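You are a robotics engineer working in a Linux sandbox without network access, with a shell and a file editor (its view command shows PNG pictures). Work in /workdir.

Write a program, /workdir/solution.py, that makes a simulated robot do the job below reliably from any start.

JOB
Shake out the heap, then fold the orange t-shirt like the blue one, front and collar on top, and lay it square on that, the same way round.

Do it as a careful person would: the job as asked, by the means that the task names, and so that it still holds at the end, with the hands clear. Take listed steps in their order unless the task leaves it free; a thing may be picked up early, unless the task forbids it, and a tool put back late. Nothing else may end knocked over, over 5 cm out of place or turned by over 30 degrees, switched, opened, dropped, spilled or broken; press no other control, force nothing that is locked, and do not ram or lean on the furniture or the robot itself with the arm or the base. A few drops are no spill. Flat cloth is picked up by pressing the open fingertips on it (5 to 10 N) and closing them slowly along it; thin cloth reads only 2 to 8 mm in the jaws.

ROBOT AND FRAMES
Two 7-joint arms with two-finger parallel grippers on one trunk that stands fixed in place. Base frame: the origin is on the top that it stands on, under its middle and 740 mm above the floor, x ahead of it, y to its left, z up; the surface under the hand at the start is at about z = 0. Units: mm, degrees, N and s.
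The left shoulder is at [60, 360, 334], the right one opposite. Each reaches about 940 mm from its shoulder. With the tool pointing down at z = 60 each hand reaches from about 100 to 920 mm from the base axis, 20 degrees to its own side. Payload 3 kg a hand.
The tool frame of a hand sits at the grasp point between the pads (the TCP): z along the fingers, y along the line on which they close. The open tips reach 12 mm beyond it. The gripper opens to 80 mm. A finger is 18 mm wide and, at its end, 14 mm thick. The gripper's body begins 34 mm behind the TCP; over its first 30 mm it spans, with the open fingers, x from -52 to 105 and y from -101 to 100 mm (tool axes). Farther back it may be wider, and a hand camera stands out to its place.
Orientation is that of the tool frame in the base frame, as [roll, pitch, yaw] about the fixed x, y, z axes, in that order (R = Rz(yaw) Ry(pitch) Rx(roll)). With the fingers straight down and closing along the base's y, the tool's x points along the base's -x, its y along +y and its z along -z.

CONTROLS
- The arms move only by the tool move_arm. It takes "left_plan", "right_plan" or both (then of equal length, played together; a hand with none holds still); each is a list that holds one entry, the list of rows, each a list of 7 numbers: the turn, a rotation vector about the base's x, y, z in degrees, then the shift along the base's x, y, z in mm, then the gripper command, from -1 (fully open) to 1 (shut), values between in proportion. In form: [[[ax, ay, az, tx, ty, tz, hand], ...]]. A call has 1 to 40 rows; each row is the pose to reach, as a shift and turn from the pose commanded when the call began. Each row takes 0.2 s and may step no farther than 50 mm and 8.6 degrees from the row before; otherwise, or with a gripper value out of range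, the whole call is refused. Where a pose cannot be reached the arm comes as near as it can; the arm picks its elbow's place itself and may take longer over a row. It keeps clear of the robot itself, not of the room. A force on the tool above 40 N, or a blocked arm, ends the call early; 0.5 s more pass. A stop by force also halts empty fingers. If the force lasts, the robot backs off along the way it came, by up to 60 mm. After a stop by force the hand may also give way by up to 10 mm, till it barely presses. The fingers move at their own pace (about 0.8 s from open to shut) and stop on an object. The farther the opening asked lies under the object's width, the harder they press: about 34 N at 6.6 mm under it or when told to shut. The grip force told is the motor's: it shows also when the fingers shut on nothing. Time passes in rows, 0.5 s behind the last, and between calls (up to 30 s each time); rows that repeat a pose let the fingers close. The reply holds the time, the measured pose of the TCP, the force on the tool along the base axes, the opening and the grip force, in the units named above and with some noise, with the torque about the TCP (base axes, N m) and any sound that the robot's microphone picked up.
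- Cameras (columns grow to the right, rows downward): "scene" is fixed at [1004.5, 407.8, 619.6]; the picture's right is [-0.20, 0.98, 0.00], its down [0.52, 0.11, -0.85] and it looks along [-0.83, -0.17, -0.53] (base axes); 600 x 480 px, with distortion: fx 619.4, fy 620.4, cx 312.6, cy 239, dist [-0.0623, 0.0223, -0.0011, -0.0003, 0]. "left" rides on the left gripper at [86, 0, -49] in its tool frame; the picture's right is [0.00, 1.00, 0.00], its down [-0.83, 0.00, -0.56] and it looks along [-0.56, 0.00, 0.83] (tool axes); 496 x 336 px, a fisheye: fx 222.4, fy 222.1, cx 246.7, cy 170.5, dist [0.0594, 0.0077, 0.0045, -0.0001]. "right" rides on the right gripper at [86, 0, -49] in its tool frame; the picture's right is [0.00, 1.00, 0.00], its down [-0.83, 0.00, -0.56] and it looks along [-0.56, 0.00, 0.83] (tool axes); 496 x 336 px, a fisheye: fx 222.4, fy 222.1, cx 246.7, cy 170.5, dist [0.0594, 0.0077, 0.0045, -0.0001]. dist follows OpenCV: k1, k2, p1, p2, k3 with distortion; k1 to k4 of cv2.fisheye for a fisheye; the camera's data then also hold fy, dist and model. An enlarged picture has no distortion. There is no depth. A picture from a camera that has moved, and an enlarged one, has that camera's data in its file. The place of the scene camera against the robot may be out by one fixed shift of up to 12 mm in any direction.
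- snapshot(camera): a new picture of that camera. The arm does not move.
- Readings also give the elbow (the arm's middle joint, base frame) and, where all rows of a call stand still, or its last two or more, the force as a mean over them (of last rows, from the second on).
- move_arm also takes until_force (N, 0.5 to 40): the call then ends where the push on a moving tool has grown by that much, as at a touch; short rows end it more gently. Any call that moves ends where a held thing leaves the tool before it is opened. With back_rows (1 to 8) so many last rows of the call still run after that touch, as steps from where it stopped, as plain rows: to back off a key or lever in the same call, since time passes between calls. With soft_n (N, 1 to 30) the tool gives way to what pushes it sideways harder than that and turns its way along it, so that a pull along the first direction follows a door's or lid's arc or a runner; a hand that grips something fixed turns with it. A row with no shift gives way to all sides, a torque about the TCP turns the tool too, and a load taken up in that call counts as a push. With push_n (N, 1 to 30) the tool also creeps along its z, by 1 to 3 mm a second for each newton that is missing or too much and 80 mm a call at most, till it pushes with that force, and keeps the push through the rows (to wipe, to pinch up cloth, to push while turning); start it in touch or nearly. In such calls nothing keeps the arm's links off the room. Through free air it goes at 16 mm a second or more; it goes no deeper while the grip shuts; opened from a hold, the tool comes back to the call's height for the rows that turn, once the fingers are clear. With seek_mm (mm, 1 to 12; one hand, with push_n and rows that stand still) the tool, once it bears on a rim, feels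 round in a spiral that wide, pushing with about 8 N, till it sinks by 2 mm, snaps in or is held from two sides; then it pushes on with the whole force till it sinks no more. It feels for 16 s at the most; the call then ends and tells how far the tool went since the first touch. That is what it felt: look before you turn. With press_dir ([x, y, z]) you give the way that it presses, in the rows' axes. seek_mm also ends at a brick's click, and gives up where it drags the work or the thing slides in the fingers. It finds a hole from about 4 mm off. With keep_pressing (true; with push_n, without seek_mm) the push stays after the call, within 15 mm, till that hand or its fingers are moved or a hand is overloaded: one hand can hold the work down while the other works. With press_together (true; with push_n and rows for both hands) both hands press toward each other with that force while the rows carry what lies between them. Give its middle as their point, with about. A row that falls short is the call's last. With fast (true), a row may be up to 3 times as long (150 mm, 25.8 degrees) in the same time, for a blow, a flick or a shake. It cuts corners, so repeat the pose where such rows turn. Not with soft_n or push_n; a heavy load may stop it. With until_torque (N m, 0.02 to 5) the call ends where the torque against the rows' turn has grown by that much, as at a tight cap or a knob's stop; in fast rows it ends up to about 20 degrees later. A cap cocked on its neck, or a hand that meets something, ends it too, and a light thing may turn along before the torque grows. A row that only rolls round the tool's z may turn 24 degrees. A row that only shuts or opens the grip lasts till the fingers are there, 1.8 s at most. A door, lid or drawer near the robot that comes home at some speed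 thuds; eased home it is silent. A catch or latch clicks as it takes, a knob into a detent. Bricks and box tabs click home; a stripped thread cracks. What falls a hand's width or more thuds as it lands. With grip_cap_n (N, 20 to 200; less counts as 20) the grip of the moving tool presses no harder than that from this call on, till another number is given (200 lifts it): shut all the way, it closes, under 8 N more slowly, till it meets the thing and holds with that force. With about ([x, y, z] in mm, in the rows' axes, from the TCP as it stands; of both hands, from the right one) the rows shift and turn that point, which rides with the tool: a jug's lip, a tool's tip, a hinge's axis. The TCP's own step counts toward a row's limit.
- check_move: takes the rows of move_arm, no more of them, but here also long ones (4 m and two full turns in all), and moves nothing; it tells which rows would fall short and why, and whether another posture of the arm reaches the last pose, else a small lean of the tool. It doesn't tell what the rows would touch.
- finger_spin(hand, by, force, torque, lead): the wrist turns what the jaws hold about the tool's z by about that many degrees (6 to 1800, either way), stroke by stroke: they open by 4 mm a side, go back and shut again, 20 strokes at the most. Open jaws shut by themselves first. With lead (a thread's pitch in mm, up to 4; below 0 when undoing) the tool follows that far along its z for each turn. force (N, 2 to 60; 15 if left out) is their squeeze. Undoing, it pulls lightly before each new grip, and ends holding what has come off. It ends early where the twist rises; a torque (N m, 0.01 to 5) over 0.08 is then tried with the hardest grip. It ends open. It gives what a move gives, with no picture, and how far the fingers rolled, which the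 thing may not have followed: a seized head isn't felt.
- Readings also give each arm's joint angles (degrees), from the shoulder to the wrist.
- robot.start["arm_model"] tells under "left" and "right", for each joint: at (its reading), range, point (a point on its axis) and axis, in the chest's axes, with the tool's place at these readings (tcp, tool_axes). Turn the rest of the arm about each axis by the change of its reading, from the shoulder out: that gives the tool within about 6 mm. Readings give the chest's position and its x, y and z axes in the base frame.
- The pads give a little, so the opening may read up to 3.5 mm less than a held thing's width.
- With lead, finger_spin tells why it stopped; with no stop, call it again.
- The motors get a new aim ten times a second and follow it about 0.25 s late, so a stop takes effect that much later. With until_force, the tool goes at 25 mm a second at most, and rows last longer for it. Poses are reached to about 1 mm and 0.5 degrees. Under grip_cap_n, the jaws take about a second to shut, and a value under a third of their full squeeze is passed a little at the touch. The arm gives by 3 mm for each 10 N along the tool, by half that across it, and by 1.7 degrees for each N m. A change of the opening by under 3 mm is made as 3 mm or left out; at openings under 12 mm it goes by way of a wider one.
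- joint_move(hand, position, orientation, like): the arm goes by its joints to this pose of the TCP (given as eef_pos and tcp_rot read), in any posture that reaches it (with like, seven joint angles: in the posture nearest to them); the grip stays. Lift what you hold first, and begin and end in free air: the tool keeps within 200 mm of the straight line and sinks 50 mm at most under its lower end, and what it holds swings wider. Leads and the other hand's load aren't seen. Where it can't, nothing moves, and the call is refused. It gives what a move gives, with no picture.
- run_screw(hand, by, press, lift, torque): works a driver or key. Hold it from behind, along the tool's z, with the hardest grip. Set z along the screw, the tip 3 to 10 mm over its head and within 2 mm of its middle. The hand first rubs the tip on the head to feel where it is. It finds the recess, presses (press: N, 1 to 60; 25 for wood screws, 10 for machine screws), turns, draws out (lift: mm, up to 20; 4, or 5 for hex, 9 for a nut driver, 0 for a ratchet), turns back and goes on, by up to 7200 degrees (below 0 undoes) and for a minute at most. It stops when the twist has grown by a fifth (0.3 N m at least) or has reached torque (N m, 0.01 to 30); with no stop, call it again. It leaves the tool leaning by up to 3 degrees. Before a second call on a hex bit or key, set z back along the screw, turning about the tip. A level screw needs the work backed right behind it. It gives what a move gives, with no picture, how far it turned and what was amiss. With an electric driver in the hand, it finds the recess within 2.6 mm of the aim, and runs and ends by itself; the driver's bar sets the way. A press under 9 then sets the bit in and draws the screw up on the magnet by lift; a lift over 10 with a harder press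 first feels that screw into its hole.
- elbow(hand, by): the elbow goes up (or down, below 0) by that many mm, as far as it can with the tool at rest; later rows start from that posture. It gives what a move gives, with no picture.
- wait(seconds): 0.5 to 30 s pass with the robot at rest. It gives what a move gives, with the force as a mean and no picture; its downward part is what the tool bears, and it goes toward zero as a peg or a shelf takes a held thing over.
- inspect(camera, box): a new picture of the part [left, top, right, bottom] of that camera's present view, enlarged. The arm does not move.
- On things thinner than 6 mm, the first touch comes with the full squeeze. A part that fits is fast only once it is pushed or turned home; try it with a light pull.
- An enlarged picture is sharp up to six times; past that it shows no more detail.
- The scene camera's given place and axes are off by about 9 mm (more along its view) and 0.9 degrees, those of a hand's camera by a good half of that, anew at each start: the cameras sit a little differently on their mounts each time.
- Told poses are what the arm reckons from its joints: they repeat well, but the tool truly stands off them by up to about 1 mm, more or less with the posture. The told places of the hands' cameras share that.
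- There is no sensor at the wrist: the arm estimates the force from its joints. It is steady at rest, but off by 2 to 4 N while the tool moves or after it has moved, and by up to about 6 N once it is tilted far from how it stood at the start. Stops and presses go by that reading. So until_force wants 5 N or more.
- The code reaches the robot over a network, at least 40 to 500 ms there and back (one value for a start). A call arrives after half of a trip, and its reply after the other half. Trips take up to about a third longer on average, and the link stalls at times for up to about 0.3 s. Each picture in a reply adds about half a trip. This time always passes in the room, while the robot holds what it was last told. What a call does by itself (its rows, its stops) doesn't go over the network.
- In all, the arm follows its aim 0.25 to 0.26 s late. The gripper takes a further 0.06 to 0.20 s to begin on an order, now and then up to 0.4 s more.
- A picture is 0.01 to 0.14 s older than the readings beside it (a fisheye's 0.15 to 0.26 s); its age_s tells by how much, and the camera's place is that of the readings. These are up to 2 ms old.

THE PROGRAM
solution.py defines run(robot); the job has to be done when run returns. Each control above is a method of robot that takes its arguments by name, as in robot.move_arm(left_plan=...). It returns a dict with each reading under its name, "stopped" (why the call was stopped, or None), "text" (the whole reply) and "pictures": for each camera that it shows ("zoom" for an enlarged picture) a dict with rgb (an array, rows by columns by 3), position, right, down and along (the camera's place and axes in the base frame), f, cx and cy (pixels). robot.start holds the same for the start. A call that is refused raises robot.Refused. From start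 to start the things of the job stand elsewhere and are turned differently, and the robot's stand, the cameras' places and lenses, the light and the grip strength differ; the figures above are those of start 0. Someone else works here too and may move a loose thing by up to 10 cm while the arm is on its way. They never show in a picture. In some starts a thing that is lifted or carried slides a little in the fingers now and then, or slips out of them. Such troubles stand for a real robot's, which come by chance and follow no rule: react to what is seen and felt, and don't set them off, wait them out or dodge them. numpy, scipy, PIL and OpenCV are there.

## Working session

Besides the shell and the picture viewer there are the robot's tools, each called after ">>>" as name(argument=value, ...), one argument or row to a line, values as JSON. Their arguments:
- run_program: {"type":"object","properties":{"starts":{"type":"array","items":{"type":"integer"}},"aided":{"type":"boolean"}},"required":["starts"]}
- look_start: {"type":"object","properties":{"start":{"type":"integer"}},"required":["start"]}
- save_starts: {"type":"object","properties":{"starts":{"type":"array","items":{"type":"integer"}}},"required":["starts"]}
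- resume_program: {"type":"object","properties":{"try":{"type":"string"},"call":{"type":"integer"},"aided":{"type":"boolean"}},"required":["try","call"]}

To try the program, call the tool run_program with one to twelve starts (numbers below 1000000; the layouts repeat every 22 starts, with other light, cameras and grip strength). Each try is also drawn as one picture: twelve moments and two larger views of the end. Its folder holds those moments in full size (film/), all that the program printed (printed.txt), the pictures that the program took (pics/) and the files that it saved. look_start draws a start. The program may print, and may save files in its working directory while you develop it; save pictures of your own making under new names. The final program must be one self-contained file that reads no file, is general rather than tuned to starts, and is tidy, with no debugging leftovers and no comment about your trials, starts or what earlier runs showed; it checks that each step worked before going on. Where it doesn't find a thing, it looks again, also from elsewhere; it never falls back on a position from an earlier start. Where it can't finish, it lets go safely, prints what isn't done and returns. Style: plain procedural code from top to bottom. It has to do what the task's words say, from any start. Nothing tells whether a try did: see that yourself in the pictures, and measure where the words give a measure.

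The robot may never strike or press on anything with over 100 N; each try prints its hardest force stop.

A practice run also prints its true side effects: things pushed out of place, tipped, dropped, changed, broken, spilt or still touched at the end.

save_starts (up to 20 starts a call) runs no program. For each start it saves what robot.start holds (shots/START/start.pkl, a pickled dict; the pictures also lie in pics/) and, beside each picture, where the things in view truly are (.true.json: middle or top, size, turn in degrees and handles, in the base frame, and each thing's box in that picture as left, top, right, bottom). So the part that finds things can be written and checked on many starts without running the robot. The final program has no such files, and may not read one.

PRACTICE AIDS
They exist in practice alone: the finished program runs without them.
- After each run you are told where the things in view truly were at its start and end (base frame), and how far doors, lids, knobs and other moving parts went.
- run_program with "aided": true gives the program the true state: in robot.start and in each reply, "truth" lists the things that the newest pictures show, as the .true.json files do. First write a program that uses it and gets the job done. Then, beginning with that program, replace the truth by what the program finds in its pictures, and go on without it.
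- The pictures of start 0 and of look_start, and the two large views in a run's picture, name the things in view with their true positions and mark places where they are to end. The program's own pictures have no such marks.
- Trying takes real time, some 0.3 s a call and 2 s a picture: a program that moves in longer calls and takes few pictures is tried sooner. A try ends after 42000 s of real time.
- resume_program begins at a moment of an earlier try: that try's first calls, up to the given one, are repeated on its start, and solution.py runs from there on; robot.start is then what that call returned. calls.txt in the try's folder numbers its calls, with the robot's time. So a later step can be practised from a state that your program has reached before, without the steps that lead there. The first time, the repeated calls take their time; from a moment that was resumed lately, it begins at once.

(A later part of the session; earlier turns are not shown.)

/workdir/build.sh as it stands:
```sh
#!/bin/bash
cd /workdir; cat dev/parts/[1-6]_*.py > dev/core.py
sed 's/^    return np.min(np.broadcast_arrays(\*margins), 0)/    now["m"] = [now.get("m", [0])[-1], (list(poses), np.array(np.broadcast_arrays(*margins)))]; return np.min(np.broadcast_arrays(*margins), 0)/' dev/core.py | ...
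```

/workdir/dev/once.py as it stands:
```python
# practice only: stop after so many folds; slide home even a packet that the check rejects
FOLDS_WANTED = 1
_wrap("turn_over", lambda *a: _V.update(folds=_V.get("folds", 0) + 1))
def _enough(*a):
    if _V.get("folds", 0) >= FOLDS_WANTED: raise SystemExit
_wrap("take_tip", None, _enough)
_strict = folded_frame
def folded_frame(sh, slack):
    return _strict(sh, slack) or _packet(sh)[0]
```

```bash
cd /workdir && cat dev/dryf.py && ./build.sh dev/once.py && time python3 dev/dryf.py 060 hem,sleeve,corner,half 2>&1 | tail -70
```

```text
# dry run of fold decisions on saved looks: dryf.py <tries> <steps>
exec(open('/workdir/dev/st.py').read())
import traceback,time
LOG=[]
def go(ways,*a,**k):
    for h,w in ways.items(): now[h]=np.array(w,ndmin=2)[-1]
def pinch(grips,o,inward=0,least=0): LOG.append(' '.join(f'{h[0]}{g[:4].round().astype(int).tolist()}' for h,g in grips.items())+f' room {pinch_room(grips,o,inward):.0f}')
let_go=check_hold=lift=follow_pile=lambda *a,**k: None
snap=lambda h: []
for T,s,n,st,rest in looks(sys.argv[1].split(','),sys.argv[2].split(',')):
    d=load(T,s,n); sh=d['shirt']; LOG.clear(); now.update({h:PARK[h].copy() for h in HANDS}); t=time.time()
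    if sh is None: continue
    try:
        if st=='hem':
            fr=top_of(sh,d['last'])[0]; now.update({h:PARK[h].copy() for h in HANDS}); scene.update(lay=('face down',fr))
        scene['folds']=scene['corners']=0; LOG.append(str(fold(sh,scene['lay'][1])))
    except RuntimeError as e: LOG.append('!! '+str(e))
    print(T,s,n,st,' | '.join(LOG),f'{time.time()-t:.1f}s')
1372 dev/core.py
060 1188 6 hem r[611, 104, 0, 154] l[399, 205, 0, -26] room 19 | True 0.0s
060 1188 7 sleeve l[401, 179, 0, -26] room 27 | l[314, 40, 0, -26] room 27 | True 0.0s
060 1188 8 corner l[379, 150, 22, -116] r[324, 39, 22, 64] room 11 | True 0.1s
060 1188 9 half l[545, 80, 63, -116] r[491, -32, 63, 64] room 25 | True 0.0s
060 1190 6 hem l[530, 129, 0, -157] r[318, -33, 0, 23] room 27 | True 0.0s
060 1190 7 sleeve r[346, -51, 0, 23] room 27 | True 0.0s
060 1190 8 corner l[328, -90, 22, -67] r[376, -205, 22, 113] room 4 | True 0.1s
060 1190 9 half l[537, -2, 22, -62] r[596, -111, 22, 118] room 12 | True 0.0s
060 1191 6 hem l[334, 155, 0, -1] room 27 | True 0.7s
060 1191 7 sleeve r[149, 107, 0, -1] room 24 | r[161, -95, 0, 179] room 26 | True 0.0s
060 1191 8 corner l[142, 64, 0, -181] room 27 | True 0.0s
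060 1191 9 half l[197, 81, 0, -1] room 27 | l[218, -59, 0, -1] room 23 | True 0.0s
060 1191 10 corner l[187, 52, 0, -181] room 27 | True 0.0s
060 1191 13 half l[246, 64, 22, -103] r[218, -60, 22, 77] room 11 | True 0.0s
060 1192 5 hem l[408, 198, 0, 5] r[152, 102, 0, 5] room 23 | True 0.1s
060 1192 6 sleeve l[179, 54, 0, -175] room 27 | l[209, -109, 0, -175] room 23 | True 0.0s
060 1192 7 corner r[172, -84, 0, 185] room 29 | True 0.0s
060 1192 8 corner l[175, 56, 22, -85] r[186, -68, 22, 95] room 5 | True 0.1s
060 1192 9 half l[360, 78, 22, -79] r[384, -44, 22, 101] room 31 | True 0.0s
060 1193 6 hem l[419, 172, 0, 1] r[179, 103, 0, 181] room 22 | True 0.1s
060 1193 7 sleeve l[182, 57, 22, -89] r[184, -67, 22, 91] room 6 | True 0.1s
060 1193 8 half l[379, 53, 22, -87] r[385, -70, 22, 93] room 35 | True 0.0s
060 1195 6 hem r[562, 120, 0, 149] l[329, 191, 0, -31] room 20 | True 0.0s
060 1195 7 sleeve l[358, 175, 0, -31] room 27 | l[227, 26, 0, -31] room 27 | True 0.0s
060 1195 8 corner l[257, 57, 0, -31] room 27 | True 0.0s
060 1195 9 half l[456, 62, 62, -122] r[391, -43, 62, 58] room 22 | True 0.0s
060 1196 7 hem l[344, 240, 0, 30] r[162, 109, 0, 210] room 2 | True 0.5s
060 1196 12 hem l[348, 237, 0, 31] r[162, 116, 0, 211] room 7 | True 0.5s
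060 1196 13 sleeve r[196, 102, 0, 31] room 22 | r[288, -50, 0, 31] room 27 | True 0.0s
060 1196 14 corner l[175, 58, 0, -149] room 27 | l[245, -30, 0, -149] room 27 | True 0.0s
060 1196 15 half l[304, 147, 22, -60] r[366, 40, 22, 120] room 27 | True 0.0s
060 1197 12 hem r[526, 149, 0, -22] l[292, 205, 0, -22] room 28 | True 0.1s
060 1197 13 sleeve l[310, 188, 0, -22] room 27 | l[226, -14, 0, -22] room 25 | True 0.0s
060 1197 14 corner l[233, 29, 0, -22] room 27 | True 0.0s
060 1197 15 corner l[228, 42, 0, -22] room 27 | True 0.0s
060 1197 16 half l[443, 80, 64, -113] r[395, -34, 64, 67] room 40 | True 0.0s
060 1199 6 hem l[387, 194, 0, 0] r[130, 114, 0, 0] room 13 | True 0.2s
060 1199 7 sleeve l[165, 64, 22, -90] r[166, -60, 22, 90] room 2 | True 0.1s
060 1199 8 half l[351, 62, 22, -85] r[361, -62, 22, 95] room 31 | True 0.0s
060 1200 6 hem r[531, 145, 0, 153] l[296, 230, 0, -27] room 28 | True 0.1s
060 1200 7 sleeve l[335, 225, 0, -27] room 27 | l[205, 70, 0, -27] room 27 | True 0.0s
060 1200 8 corner l[268, 171, 0, -27] room 28 | l[269, 64, 0, -27] room 27 | True 0.0s
060 1200 9 half l[426, 96, 62, -113] r[378, -19, 62, 67] room 35 | True 0.0s
060 1202 6 hem r[592, 77, 0, 151] l[361, 170, 0, -29] room 26 | True 0.0s
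060 1202 7 sleeve l[406, 165, 0, -29] room 27 | True 0.0s
060 1202 8 corner l[260, 25, 0, -29] room 27 | True 0.0s
060 1202 9 half l[520, 33, 63, -123] r[452, -72, 63, 57] room 23 | True 0.0s
060 1205 6 hem l[527, 121, 0, -157] r[309, -46, 0, 23] room 27 | True 0.0s
060 1205 7 sleeve r[347, -34, 0, 23] room 27 | True 0.0s
060 1205 8 corner l[324, -95, 22, -67] r[371, -209, 22, 113] room 3 | True 0.1s
060 1205 9 half l[524, -6, 22, -63] r[581, -116, 22, 117] room 14 | True 0.0s
real	0m10.278s
user	0m9.566s
sys	0m1.003s
```

```bash
cd /workdir && cp -r dev/parts dev/parts_g1 && ./build.sh dev/once.py
```

```text
1372 dev/core.py
```

>>> run_program(
  starts=[1210,1211,1212,1213,1214,1215,1217,1218,1219,1220,1222,1223],
  aided=true,
)

```text
start 1210: the program ran to its end; ended at 565 s after 227 calls; force stops 0; side effects: none; picture: runs/062_start1210/film.png
truly, at the start (base frame, mm): orange t-shirt middle [400.0, 246.0, 33.0], its own corners (two of the hem, then the upper outer ends) [[334.0, 166.0, 3.0], [413.0, 207.0, 1.0], [496.0, 218.0, 4.0], [322.0, 308.0, 1.0]], the middle of its top edge [459.0, 328.0, 11.0], 23% lying open; folded blue t-shirt middle [537.0, -4.0, 30.0], turned 136.0 degrees; folded yellow t-shirt middle [536.0, -12.0, 10.0], turned 133.0 degrees
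truly, at the end (base frame, mm): orange t-shirt middle [447.0, 7.0, 42.0], its own corners (two of the hem, then the upper outer ends) [[505.0, -29.0, 76.0], [503.0, -2.0, 80.0], [466.0, -15.0, 47.0], [458.0, -23.0, 65.0]], the middle of its top edge [543.0, 2.0, 42.0], 20% lying open; folded blue t-shirt middle [540.0, -5.0, 30.0], turned 136.0 degrees; folded yellow t-shirt middle [539.0, -13.0, 10.0], turned 133.0 degrees

start 1211: the program ran to its end; ended at 473 s after 243 calls; force stops 0; side effects: toddler pile was pushed out of place; picture: runs/062_start1211/film.png
truly, at the start (base frame, mm): orange t-shirt middle [390.0, -398.0, 33.0], its own corners (two of the hem, then the upper outer ends) [[303.0, -340.0, 3.0], [352.0, -414.0, 1.0], [372.0, -496.0, 4.0], [444.0, -313.0, 1.0]], the middle of its top edge [478.0, -447.0, 11.0], 23% lying open; folded blue t-shirt middle [181.0, -566.0, 30.0], turned 58.0 degrees; folded yellow t-shirt middle [171.0, -570.0, 10.0], turned 56.0 degrees
truly, at the end (base frame, mm): orange t-shirt middle [204.0, 26.0, 15.0], its own corners (two of the hem, then the upper outer ends) [[331.0, -107.0, 2.0], [279.0, 177.0, 4.0], [176.0, 175.0, 36.0], [167.0, -124.0, 17.0]], the middle of its top edge [185.0, 30.0, 6.0], 42% lying open; folded blue t-shirt middle [370.0, -236.0, 30.0], turned 102.0 degrees; folded yellow t-shirt middle [372.0, -238.0, 10.0], turned 100.0 degrees

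start 1212: the program ran to its end; ended at 504 s after 220 calls; force stops 0; side effects: toddler pile was pushed out of place; picture: runs/062_start1212/film.png
truly, at the start (base frame, mm): orange t-shirt middle [556.0, -365.0, 33.0], its own corners (two of the hem, then the upper outer ends) [[458.0, -330.0, 3.0], [523.0, -391.0, 1.0], [562.0, -465.0, 4.0], [587.0, -270.0, 1.0]], the middle of its top edge [653.0, -393.0, 11.0], 23% lying open; folded blue t-shirt middle [311.0, -499.0, 30.0], turned 44.0 degrees; folded yellow t-shirt middle [303.0, -498.0, 10.0], turned 41.0 degrees
truly, at the end (base frame, mm): orange t-shirt middle [603.0, -221.0, 56.0], its own corners (two of the hem, then the upper outer ends) [[473.0, -171.0, 51.0], [610.0, -155.0, 60.0], [556.0, -208.0, 68.0], [576.0, -195.0, 68.0]], the middle of its top edge [608.0, -119.0, 43.0], 27% lying open; folded blue t-shirt middle [565.0, -216.0, 30.0], turned 33.0 degrees

start 1213: the program ran to its end; ended at 486 s after 196 calls; force stops 0; side effects: toddler pile was pushed out of place; picture: runs/062_start1213/film.png
truly, at the start (base frame, mm): orange t-shirt middle [188.0, 156.0, 33.0], its own corners (two of the hem, then the upper outer ends) [[152.0, 58.0, 3.0], [213.0, 123.0, 1.0], [288.0, 161.0, 4.0], [93.0, 189.0, 1.0]], the middle of its top edge [216.0, 253.0, 11.0], 23% lying open; folded blue t-shirt middle [394.0, 12.0, 30.0], turned 151.0 degrees; folded yellow t-shirt middle [398.0, 2.0, 10.0], turned 148.0 degrees
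truly, at the end (base frame, mm): orange t-shirt middle [509.0, 68.0, 58.0], its own corners (two of the hem, then the upper outer ends) [[459.0, 2.0, 44.0], [411.0, 61.0, 44.0], [516.0, 38.0, 61.0], [474.0, 56.0, 47.0]], the middle of its top edge [433.0, 10.0, 44.0], 22% lying open; folded blue t-shirt middle [500.0, 26.0, 30.0], turned 152.0 degrees

start 1214: the program ran to its end; ended at 267 s after 134 calls; force stops 0; side effects: none; picture: runs/062_start1214/film.png
truly, at the start (base frame, mm): orange t-shirt middle [446.0, 289.0, 33.0], its own corners (two of the hem, then the upper outer ends) [[402.0, 194.0, 3.0], [469.0, 254.0, 1.0], [546.0, 285.0, 4.0], [354.0, 329.0, 1.0]], the middle of its top edge [483.0, 383.0, 11.0], 23% lying open; folded blue t-shirt middle [629.0, 103.0, 30.0], turned 130.0 degrees; folded yellow t-shirt middle [628.0, 96.0, 10.0], turned 128.0 degrees
truly, at the end (base frame, mm): orange t-shirt middle [643.0, 114.0, 59.0], its own corners (two of the hem, then the upper outer ends) [[624.0, 55.0, 55.0], [552.0, 127.0, 49.0], [615.0, 56.0, 53.0], [760.0, 141.0, 51.0]], the middle of its top edge [592.0, 74.0, 42.0], 25% lying open; folded blue t-shirt middle [639.0, 103.0, 30.0], turned 129.0 degrees

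start 1215: the program ran to its end; ended at 329 s after 136 calls; force stops 0; side effects: none; picture: runs/062_start1215/film.png
truly, at the start (base frame, mm): orange t-shirt middle [339.0, 199.0, 33.0], its own corners (two of the hem, then the upper outer ends) [[306.0, 101.0, 3.0], [365.0, 168.0, 1.0], [438.0, 208.0, 4.0], [243.0, 228.0, 1.0]], the middle of its top edge [363.0, 297.0, 11.0], 23% lying open; folded blue t-shirt middle [514.0, -11.0, 30.0], turned 128.0 degrees; folded yellow t-shirt middle [514.0, -18.0, 10.0], turned 126.0 degrees
truly, at the end (base frame, mm): orange t-shirt middle [549.0, 3.0, 57.0], its own corners (two of the hem, then the upper outer ends) [[511.0, -45.0, 47.0], [498.0, -14.0, 48.0], [504.0, -51.0, 53.0], [465.0, 7.0, 46.0]], the middle of its top edge [462.0, -71.0, 42.0], 25% lying open; folded blue t-shirt middle [529.0, -8.0, 30.0], turned 127.0 degrees

start 1217: the program ran to its end; ended at 379 s after 183 calls; force stops 0; side effects: toddler pile was pushed out of place; picture: runs/062_start1217/film.png
truly, at the start (base frame, mm): orange t-shirt middle [332.0, 256.0, 33.0], its own corners (two of the hem, then the upper outer ends) [[314.0, 154.0, 3.0], [362.0, 228.0, 1.0], [429.0, 280.0, 4.0], [232.0, 271.0, 1.0]], the middle of its top edge [341.0, 357.0, 11.0], 23% lying open; folded blue t-shirt middle [431.0, -2.0, 30.0], turned 134.0 degrees; folded yellow t-shirt middle [431.0, -10.0, 10.0], turned 131.0 degrees
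truly, at the end (base frame, mm): orange t-shirt middle [546.0, -15.0, 46.0], its own corners (two of the hem, then the upper outer ends) [[533.0, 131.0, 32.0], [409.0, -33.0, 6.0], [487.0, -150.0, 1.0], [494.0, 14.0, 46.0]], the middle of its top edge [537.0, -100.0, 42.0], 42% lying open; folded blue t-shirt middle [525.0, 7.0, 30.0], turned 134.0 degrees

start 1218: the program ran to its end; ended at 319 s after 147 calls; force stops 0; side effects: none; picture: runs/062_start1218/film.png
truly, at the start (base frame, mm): orange t-shirt middle [369.0, 369.0, 33.0], its own corners (two of the hem, then the upper outer ends) [[306.0, 287.0, 3.0], [384.0, 330.0, 1.0], [466.0, 344.0, 4.0], [289.0, 429.0, 1.0]], the middle of its top edge [426.0, 453.0, 11.0], 23% lying open; folded blue t-shirt middle [547.0, 167.0, 30.0], turned 141.0 degrees; folded yellow t-shirt middle [549.0, 157.0, 10.0], turned 138.0 degrees
truly, at the end (base frame, mm): orange t-shirt middle [552.0, 172.0, 57.0], its own corners (two of the hem, then the upper outer ends) [[591.0, 62.0, 29.0], [482.0, 181.0, 55.0], [526.0, 145.0, 59.0], [541.0, 91.0, 42.0]], the middle of its top edge [456.0, 114.0, 32.0], 33% lying open; folded blue t-shirt middle [555.0, 172.0, 30.0], turned 141.0 degrees

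start 1219: the program ran to its end; ended at 366 s after 171 calls; force stops 0; side effects: none; picture: runs/062_start1219/film.png
truly, at the start (base frame, mm): orange t-shirt middle [316.0, 286.0, 33.0], its own corners (two of the hem, then the upper outer ends) [[266.0, 194.0, 3.0], [336.0, 249.0, 1.0], [415.0, 276.0, 4.0], [227.0, 332.0, 1.0]], the middle of its top edge [358.0, 378.0, 11.0], 23% lying open; folded blue t-shirt middle [419.0, 40.0, 30.0], turned 118.0 degrees; folded yellow t-shirt middle [419.0, 36.0, 10.0], turned 115.0 degrees
truly, at the end (base frame, mm): orange t-shirt middle [426.0, 56.0, 55.0], its own corners (two of the hem, then the upper outer ends) [[404.0, -67.0, 37.0], [362.0, 79.0, 56.0], [412.0, 25.0, 55.0], [370.0, 5.0, 47.0]], the middle of its top edge [304.0, 55.0, 31.0], 33% lying open; folded blue t-shirt middle [423.0, 54.0, 30.0], turned 117.0 degrees

start 1220: the program ran to its end; ended at 307 s after 135 calls; force stops 0; side effects: toddler pile was pushed out of place; picture: runs/062_start1220/film.png
truly, at the start (base frame, mm): orange t-shirt middle [363.0, 434.0, 33.0], its own corners (two of the hem, then the upper outer ends) [[416.0, 344.0, 3.0], [404.0, 433.0, 1.0], [422.0, 515.0, 4.0], [277.0, 381.0, 1.0]], the middle of its top edge [305.0, 517.0, 11.0], 23% lying open; folded blue t-shirt middle [584.0, 299.0, 30.0], turned 175.0 degrees; folded yellow t-shirt middle [589.0, 294.0, 10.0], turned 172.0 degrees
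truly, at the end (base frame, mm): orange t-shirt middle [586.0, 226.0, 54.0], its own corners (two of the hem, then the upper outer ends) [[600.0, 152.0, 62.0], [539.0, 151.0, 56.0], [565.0, 183.0, 68.0], [545.0, 199.0, 52.0]], the middle of its top edge [600.0, 136.0, 62.0], 23% lying open; folded blue t-shirt middle [539.0, 197.0, 30.0], turned 163.0 degrees

start 1222: the program ran to its end; ended at 456 s after 228 calls; force stops 1, the hardest at 40 N; side effects: toddler pile was pushed out of place; picture: runs/062_start1222/film.png
truly, at the start (base frame, mm): orange t-shirt middle [284.0, 292.0, 33.0], its own corners (two of the hem, then the upper outer ends) [[217.0, 214.0, 3.0], [296.0, 253.0, 1.0], [380.0, 262.0, 4.0], [207.0, 356.0, 1.0]], the middle of its top edge [345.0, 373.0, 11.0], 23% lying open; folded blue t-shirt middle [415.0, 55.0, 30.0], turned 143.0 degrees; folded yellow t-shirt middle [418.0, 45.0, 10.0], turned 140.0 degrees
truly, at the end (base frame, mm): orange t-shirt middle [201.0, 1.0, 15.0], its own corners (two of the hem, then the upper outer ends) [[338.0, -128.0, 4.0], [305.0, 145.0, 11.0], [203.0, 150.0, 20.0], [188.0, -153.0, 17.0]], the middle of its top edge [216.0, 17.0, 19.0], 47% lying open; folded blue t-shirt middle [492.0, 130.0, 30.0], turned 145.0 degrees; folded yellow t-shirt middle [494.0, 121.0, 10.0], turned 143.0 degrees

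start 1223: the program ran to its end; ended at 280 s after 135 calls; force stops 0; side effects: none; picture: runs/062_start1223/film.png
truly, at the start (base frame, mm): orange t-shirt middle [413.0, 271.0, 33.0], its own corners (two of the hem, then the upper outer ends) [[374.0, 175.0, 3.0], [437.0, 238.0, 1.0], [513.0, 273.0, 4.0], [320.0, 307.0, 1.0]], the middle of its top edge [445.0, 367.0, 11.0], 23% lying open; folded blue t-shirt middle [573.0, 39.0, 30.0], turned 124.0 degrees; folded yellow t-shirt middle [573.0, 33.0, 10.0], turned 121.0 degrees
truly, at the end (base frame, mm): orange t-shirt middle [611.0, 56.0, 54.0], its own corners (two of the hem, then the upper outer ends) [[583.0, 1.0, 47.0], [574.0, 105.0, 43.0], [572.0, 1.0, 48.0], [529.0, 41.0, 42.0]], the middle of its top edge [525.0, -37.0, 42.0], 28% lying open; folded blue t-shirt middle [575.0, 40.0, 30.0], turned 124.0 degrees
```

```bash
cd /workdir; grep -E "folded|broken|pushed|Not done|^end|Trace|NOROOM|time limit" runs/062_*/log.txt | sed 's/runs.062_start//; s/log.txt://' | cut -c1-190
```

```text
1210/step broken off: the right hand holds no cloth
1210/L16 t=518 c=208 real=2898 step=foldedX mid (452,6) area 24 print 0 whole True held []
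1210/step broken off: the right hand holds no cloth
1210/time limit
1210/end t=565 c=227 real=3347
1211/   pushed t=130 c=64 goal (493,-278)@148 thought (487,-275)@148 l[460, 570, 340, -50, 0, 0] op 33.6 r[409, -400, 140, 58, -6, -10] op 80.0
1211/L6 t=133 c=67 real=816 step=pushed mid (225,-16) area 58 print 0 whole True held []
1211/step broken off: a hand fell short
1211/L7 t=154 c=74 real=833 step=pushedX mid (225,-16) area 58 print 0 whole True held []
1211/step broken off: a hand fell short
1211/L8 t=173 c=81 real=848 step=pushedX mid (226,-16) area 58 print 0 whole True held []
1211/step broken off: a hand fell short
1211/L9 t=192 c=88 real=865 step=pushedX mid (225,-16) area 58 print 0 whole True held []
1211/step broken off: a hand fell short
1211/step broken off: a hand fell short
1211/step broken off: a hand fell short
1211/step broken off: a hand fell short
1211/step broken off: a hand fell short
1211/step broken off: a hand fell short
1211/time limit
1211/end t=473 c=234 real=2500
1212/   pushed t=146 c=64 goal (559,-192)@134 thought (559,-192)@134 l[460, 570, 340, -50, 0, 0] op 34.4 r[452, -295, 140, 44, -9, -8] op 79.9
1212/L6 t=149 c=67 real=866 step=pushed mid (363,-18) area 61 print 0 whole True held []
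1212/L19 t=502 c=219 real=3134 step=folded mid (591,-221) area 28 print 4544 whole True held []
1212/   folded NO size (191,183) fill 0.79 jut [11, 12, 4, 7] at (-27,-1)@-15 51
1212/time limit
1212/end t=502 c=220 real=3135
1213/   pushed t=51 c=23 goal (480,15)@-120 thought (467,-8)@-120 l[460, 570, 340, -50, 0, 0] op 80.0 r[339, 66, 140, -30, -10, 6] op 80.0
1213/L2 t=53 c=26 real=104 step=pushed mid (187,149) area 29 print 1281 whole True held []
1213/   pushed t=71 c=31 goal (480,15)@-120 thought (480,15)@-120 l[401, -121, 140, -120, -11, -19] op 80.0 r[460, -571, 340, 50, 0, 0] op 80.0
1213/L3 t=78 c=35 real=126 step=pushed mid (187,149) area 29 print 1275 whole True held []
1213/L16 t=483 c=195 real=2489 step=folded mid (490,50) area 20 print 1544 whole True held []
1213/   folded NO size (136,172) fill 0.86 jut [5, 4, 4, 8] at (-15,-22)@-18 56
1213/time limit
1213/end t=483 c=196 real=2490
1214/L10 t=266 c=133 real=1677 step=folded mid (633,114) area 27 print 3438 whole True held []
1214/   folded NO size (181,181) fill 0.83 jut [9, 4, 0, 14] at (-2,-11)@6 21
1214/time limit
1214/end t=266 c=134 real=1679
1215/L10 t=326 c=135 real=1924 step=folded mid (544,-8) area 29 print 4631 whole True held []
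1215/   folded OK size (211,160) fill 0.87 jut [4, 8, 3, 12] at (-16,10)@5 24
1215/time limit
1215/end t=326 c=136 real=1925
1217/   pushed t=40 c=23 goal (525,0)@-137 thought (490,-33)@-137 l[389, 76, 140, -47, -8, 9] op 80.2 r[460, -571, 340, 50, 0, 0] op 80.2
1217/L2 t=43 c=26 real=54 step=pushed mid (329,252) area 28 print 1131 whole True held []
1217/   pushed t=53 c=30 goal (525,0)@-137 thought (525,-0)@-137 l[410, -107, 140, -137, -16, -15] op 80.2 r[460, -571, 340, 50, 0, 0] op 80.2
1217/L3 t=55 c=33 real=67 step=pushed mid (329,252) area 28 print 1081 whole True held []
1217/step broken off: stopped in row 3 (right hand): the held thing left the tool; the commanded pose is now the measured one
1217/step broken off: the right hand holds no cloth
1217/L13 t=377 c=182 real=2130 step=folded mid (534,2) area 44 print 1488 whole True held []
1217/   folded NO size (202,272) fill 0.81 jut [7, 34, 2, 12] at (3,11)@-86 184
1217/time limit
1217/end t=377 c=183 real=2131
1218/L11 t=316 c=146 real=1951 step=folded mid (548,168) area 37 print 4662 whole True held []
1218/   folded NO size (210,211) fill 0.83 jut [6, 13, 5, 4] at (5,9)@-8 22
1218/time limit
1218/end t=316 c=147 real=1953
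1219/   pushed t=44 c=23 goal (510,138)@-153 thought (513,130)@-153 l[374, 59, 140, -153, -20, -10] op 80.1 r[460, -570, 340, 50, 0, 0] op 80.1
1219/L2 t=47 c=26 real=57 step=pushed mid (311,282) area 28 print 1094 whole True held []
1219/L13 t=349 c=162 real=2012 step=folded mid (516,117) area 35 print 4825 whole True held []
1219/   folded NO size (200,208) fill 0.84 jut [9, 18, 0, 8] at (8,2)@1 10
1219/   pushed t=361 c=167 goal (418,47)@-153 thought (418,47)@-153 l[558, 119, 140, 27, 20, 10] op 80.1 r[460, -570, 340, 50, 0, 0] op 30.1
1219/L14 t=363 c=170 real=2048 step=pushed mid (415,57) area 37 print 4625 whole True held []
1219/   folded NO size (216,208) fill 0.82 jut [10, 19, 3, 4] at (-3,0)@-12 22
1219/The orange t-shirt lies folded on the blue one.
1219/end t=363 c=171 real=2049
1220/   pushed t=44 c=23 goal (589,162)@-118 thought (589,162)@-118 l[663, 301, 140, 62, 10, 19] op 80.0 r[460, -570, 340, 50, 0, 0] op 80.0
1220/L2 t=47 c=26 real=58 step=pushed mid (365,430) area 26 print 0 whole True held []
1220/L10 t=304 c=134 real=1869 step=folded mid (581,218) area 25 print 1594 whole True held []
1220/   folded NO size (180,166) fill 0.82 jut [5, 8, 4, 20] at (-36,34)@1 37
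1220/time limit
1220/end t=304 c=135 real=1870
1222/step broken off: stopped in row 17 (left hand): the force on the tool passed its limit at 40 N (the readings are from after the stop); the commanded pose is now the measured one
1222/step broken off: the left hand holds no cloth
1222/step broken off: the right hand holds no cloth
1222/step broken off: the right hand holds no cloth
1222/step broken off: the right hand holds no cloth
1222/time limit
1222/end t=456 c=228 real=2671
1223/L10 t=278 c=134 real=1750 step=folded mid (597,44) area 32 print 3919 whole True held []
1223/   folded NO size (240,162) fill 0.82 jut [10, 5, 23, 9] at (-28,4)@19 61
1223/time limit
1223/end t=278 c=135 real=1751
```

```bash
cd /workdir && cat fold.py all.py; python3 fold.py 062 1210,1212,1213,1214 300
```

```text
# fold.py <try> [starts] [size]: per fold attempt: hem lay, strip, half, hang, result
from lib0 import *
import sys,glob,re,os
T=sys.argv[1]; S=sys.argv[2].split(',') if len(sys.argv)>2 and sys.argv[2] else None; N=int(sys.argv[3]) if len(sys.argv)>3 else 270
ims=[]
def tile(f,tag,crop=0):
    o=np.zeros((N,N,3),'u1')
    if f and os.path.exists(f):
        i=np.array(Image.open(f).convert('RGB'))
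        if crop: i=i[crop:-crop,crop:-crop]
        k=N/max(i.shape[:2]); i=cv2.resize(i,None,fx=k,fy=k,interpolation=cv2.INTER_AREA if k<1 else cv2.INTER_CUBIC); o[:i.shape[0],:i.shape[1]]=i[:N,:N]
    ims.append(cv2.putText(o,tag,(3,14),0,.5,(255,255,0),1))
for d in sorted(glob.glob(f'runs/{T}_*')):
    s=d.split('start')[-1]
    if S and s not in S: continue
    L=[(int(a),b) for a,b in re.findall(r'^L(\d+) .*step=(\w+)',open(d+'/log.txt').read(),re.M)]
    k=0
    for j,(n,st) in enumerate(L):
        if st=='half' and L[j-1][1]!='half':
            h=max([m for m,t in L[:j] if t=='hem']+[1])
            tile(f'{d}/v_{h:02d}.png',f'{s} L{h}',40); tile(f'{d}/v_{h+1:02d}.png',f'L{h+1}',50); tile(f'{d}/v_{n-1:02d}.png',f'L{n-1}',50); tile(f'{d}/v_{n:02d}.png',f'L{n}',100)
            ok=j+1<len(L) and L[j+1][1]=='folded'
            x=sorted(glob.glob(f'{d}/x_*hang.png')); tile(x[k] if ok and len(x)>k else None,'hang'); k+=ok
            tile(f'{d}/z_{n+1:02d}.png' if ok else None,f'L{n+1}')
grid(ims,6)
# all.py <try> <starts,> [size] [cols]: every look but the 'line' ones without a pinch
from lib0 import *
import sys,re
T=sys.argv[1]; S=int(sys.argv[3]) if len(sys.argv)>3 else 200; n=int(sys.argv[4]) if len(sys.argv)>4 else 1600//S; ims=[]
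for s in sys.argv[2].split(','):
    d=f'runs/{T}_start{s}'; txt=open(d+'/log.txt').read()
    for m in re.finditer(r'^L(\d+) .*step=(\w+).*\n((?:(?:   |step).*\n)*)',txt,re.M):
        if m[2] in('line','start') and 'pinch' not in m[3] and 'broken' not in m[3]: continue
        i=np.array(Image.open(f'{d}/v_{int(m[1]):02d}.png').convert('RGB'))[30:-30,30:-30]; i=cv2.resize(i,(S,S),interpolation=cv2.INTER_AREA)
        ims.append(cv2.putText(i,f'{s} {m[1]} {m[2]}'+(' !' if 'broken' in m[3] else ''),(2,12),0,.45,(255,255,0),1))
    ims+=[np.zeros((S,S,3),'u1')]*(-len(ims)%n)
grid(ims,n)
```

View /tmp/m.png

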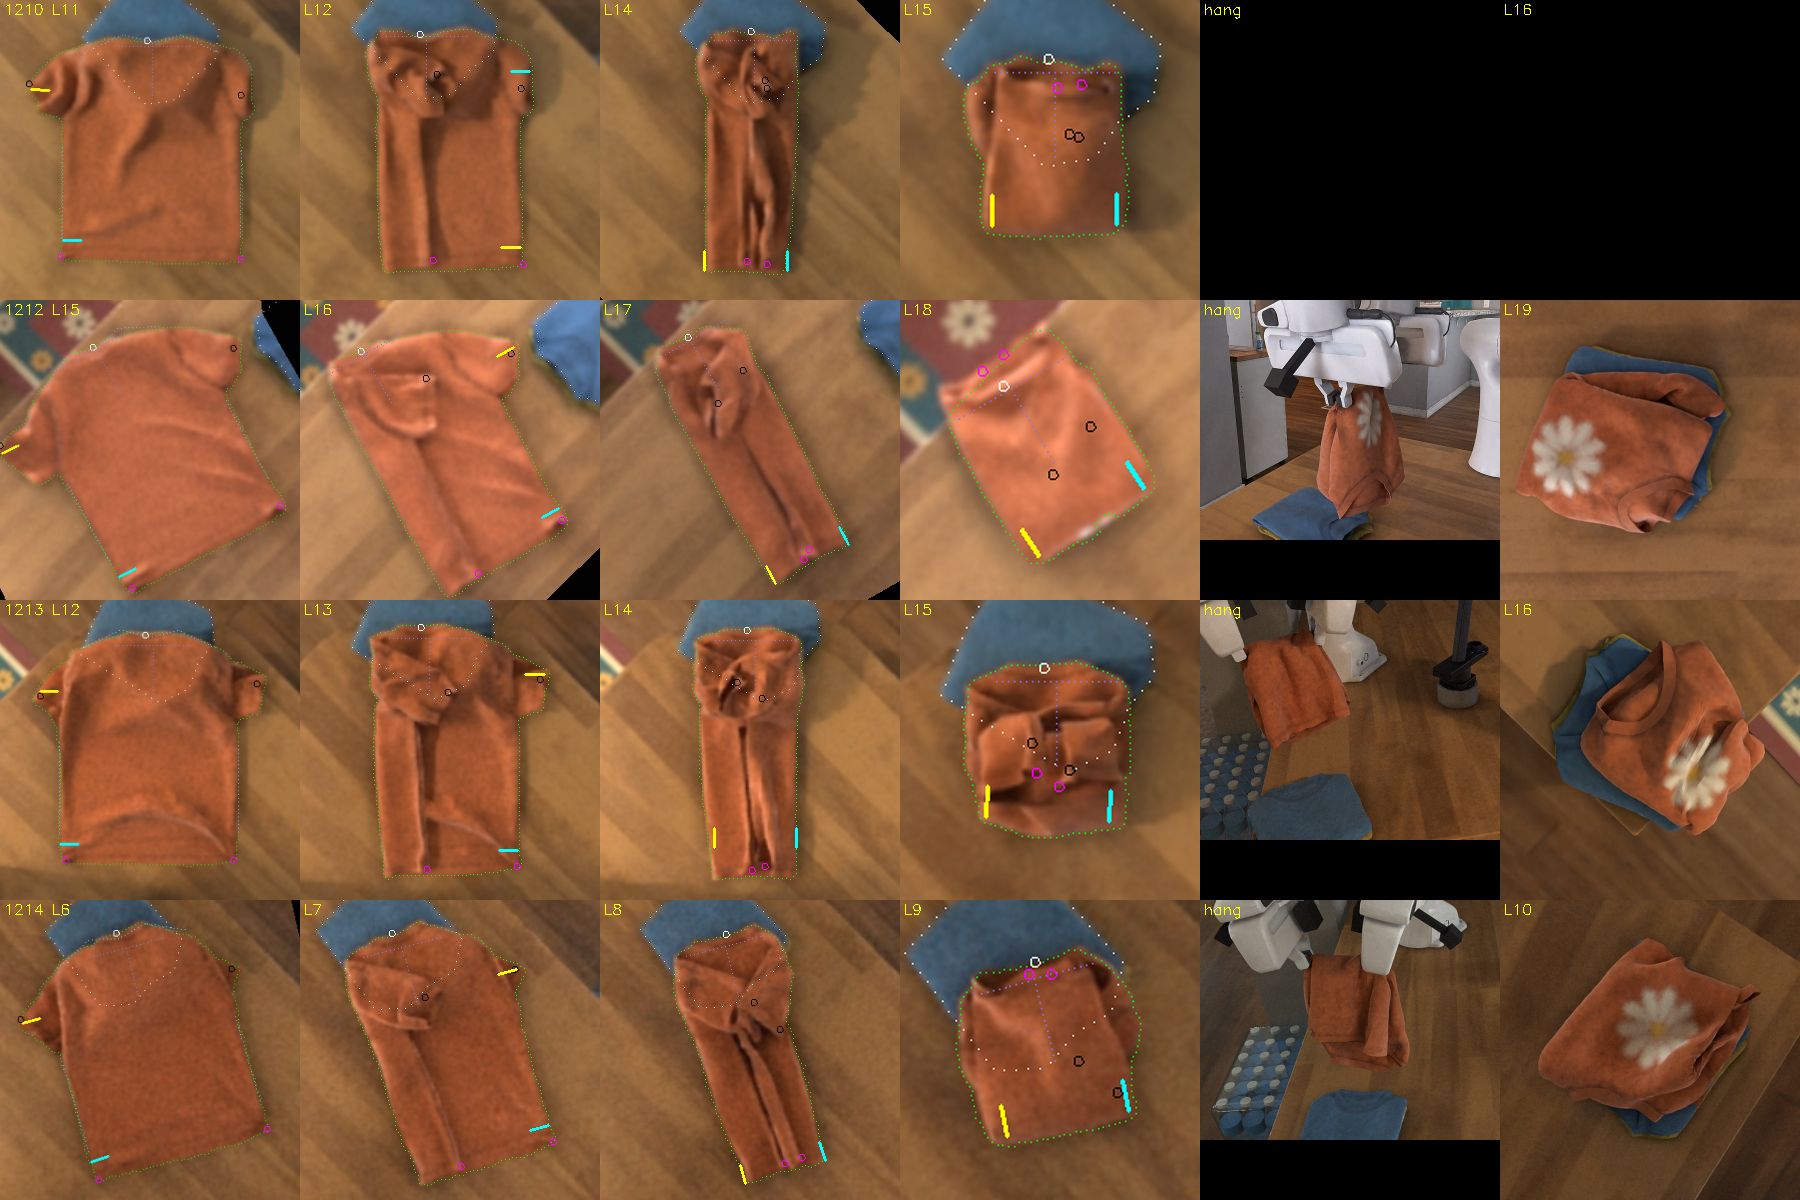

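```bash
cd /workdir && python3 fold.py 062 1215,1217,1218,1219,1220,1223 280
```

```text
(no output)
```

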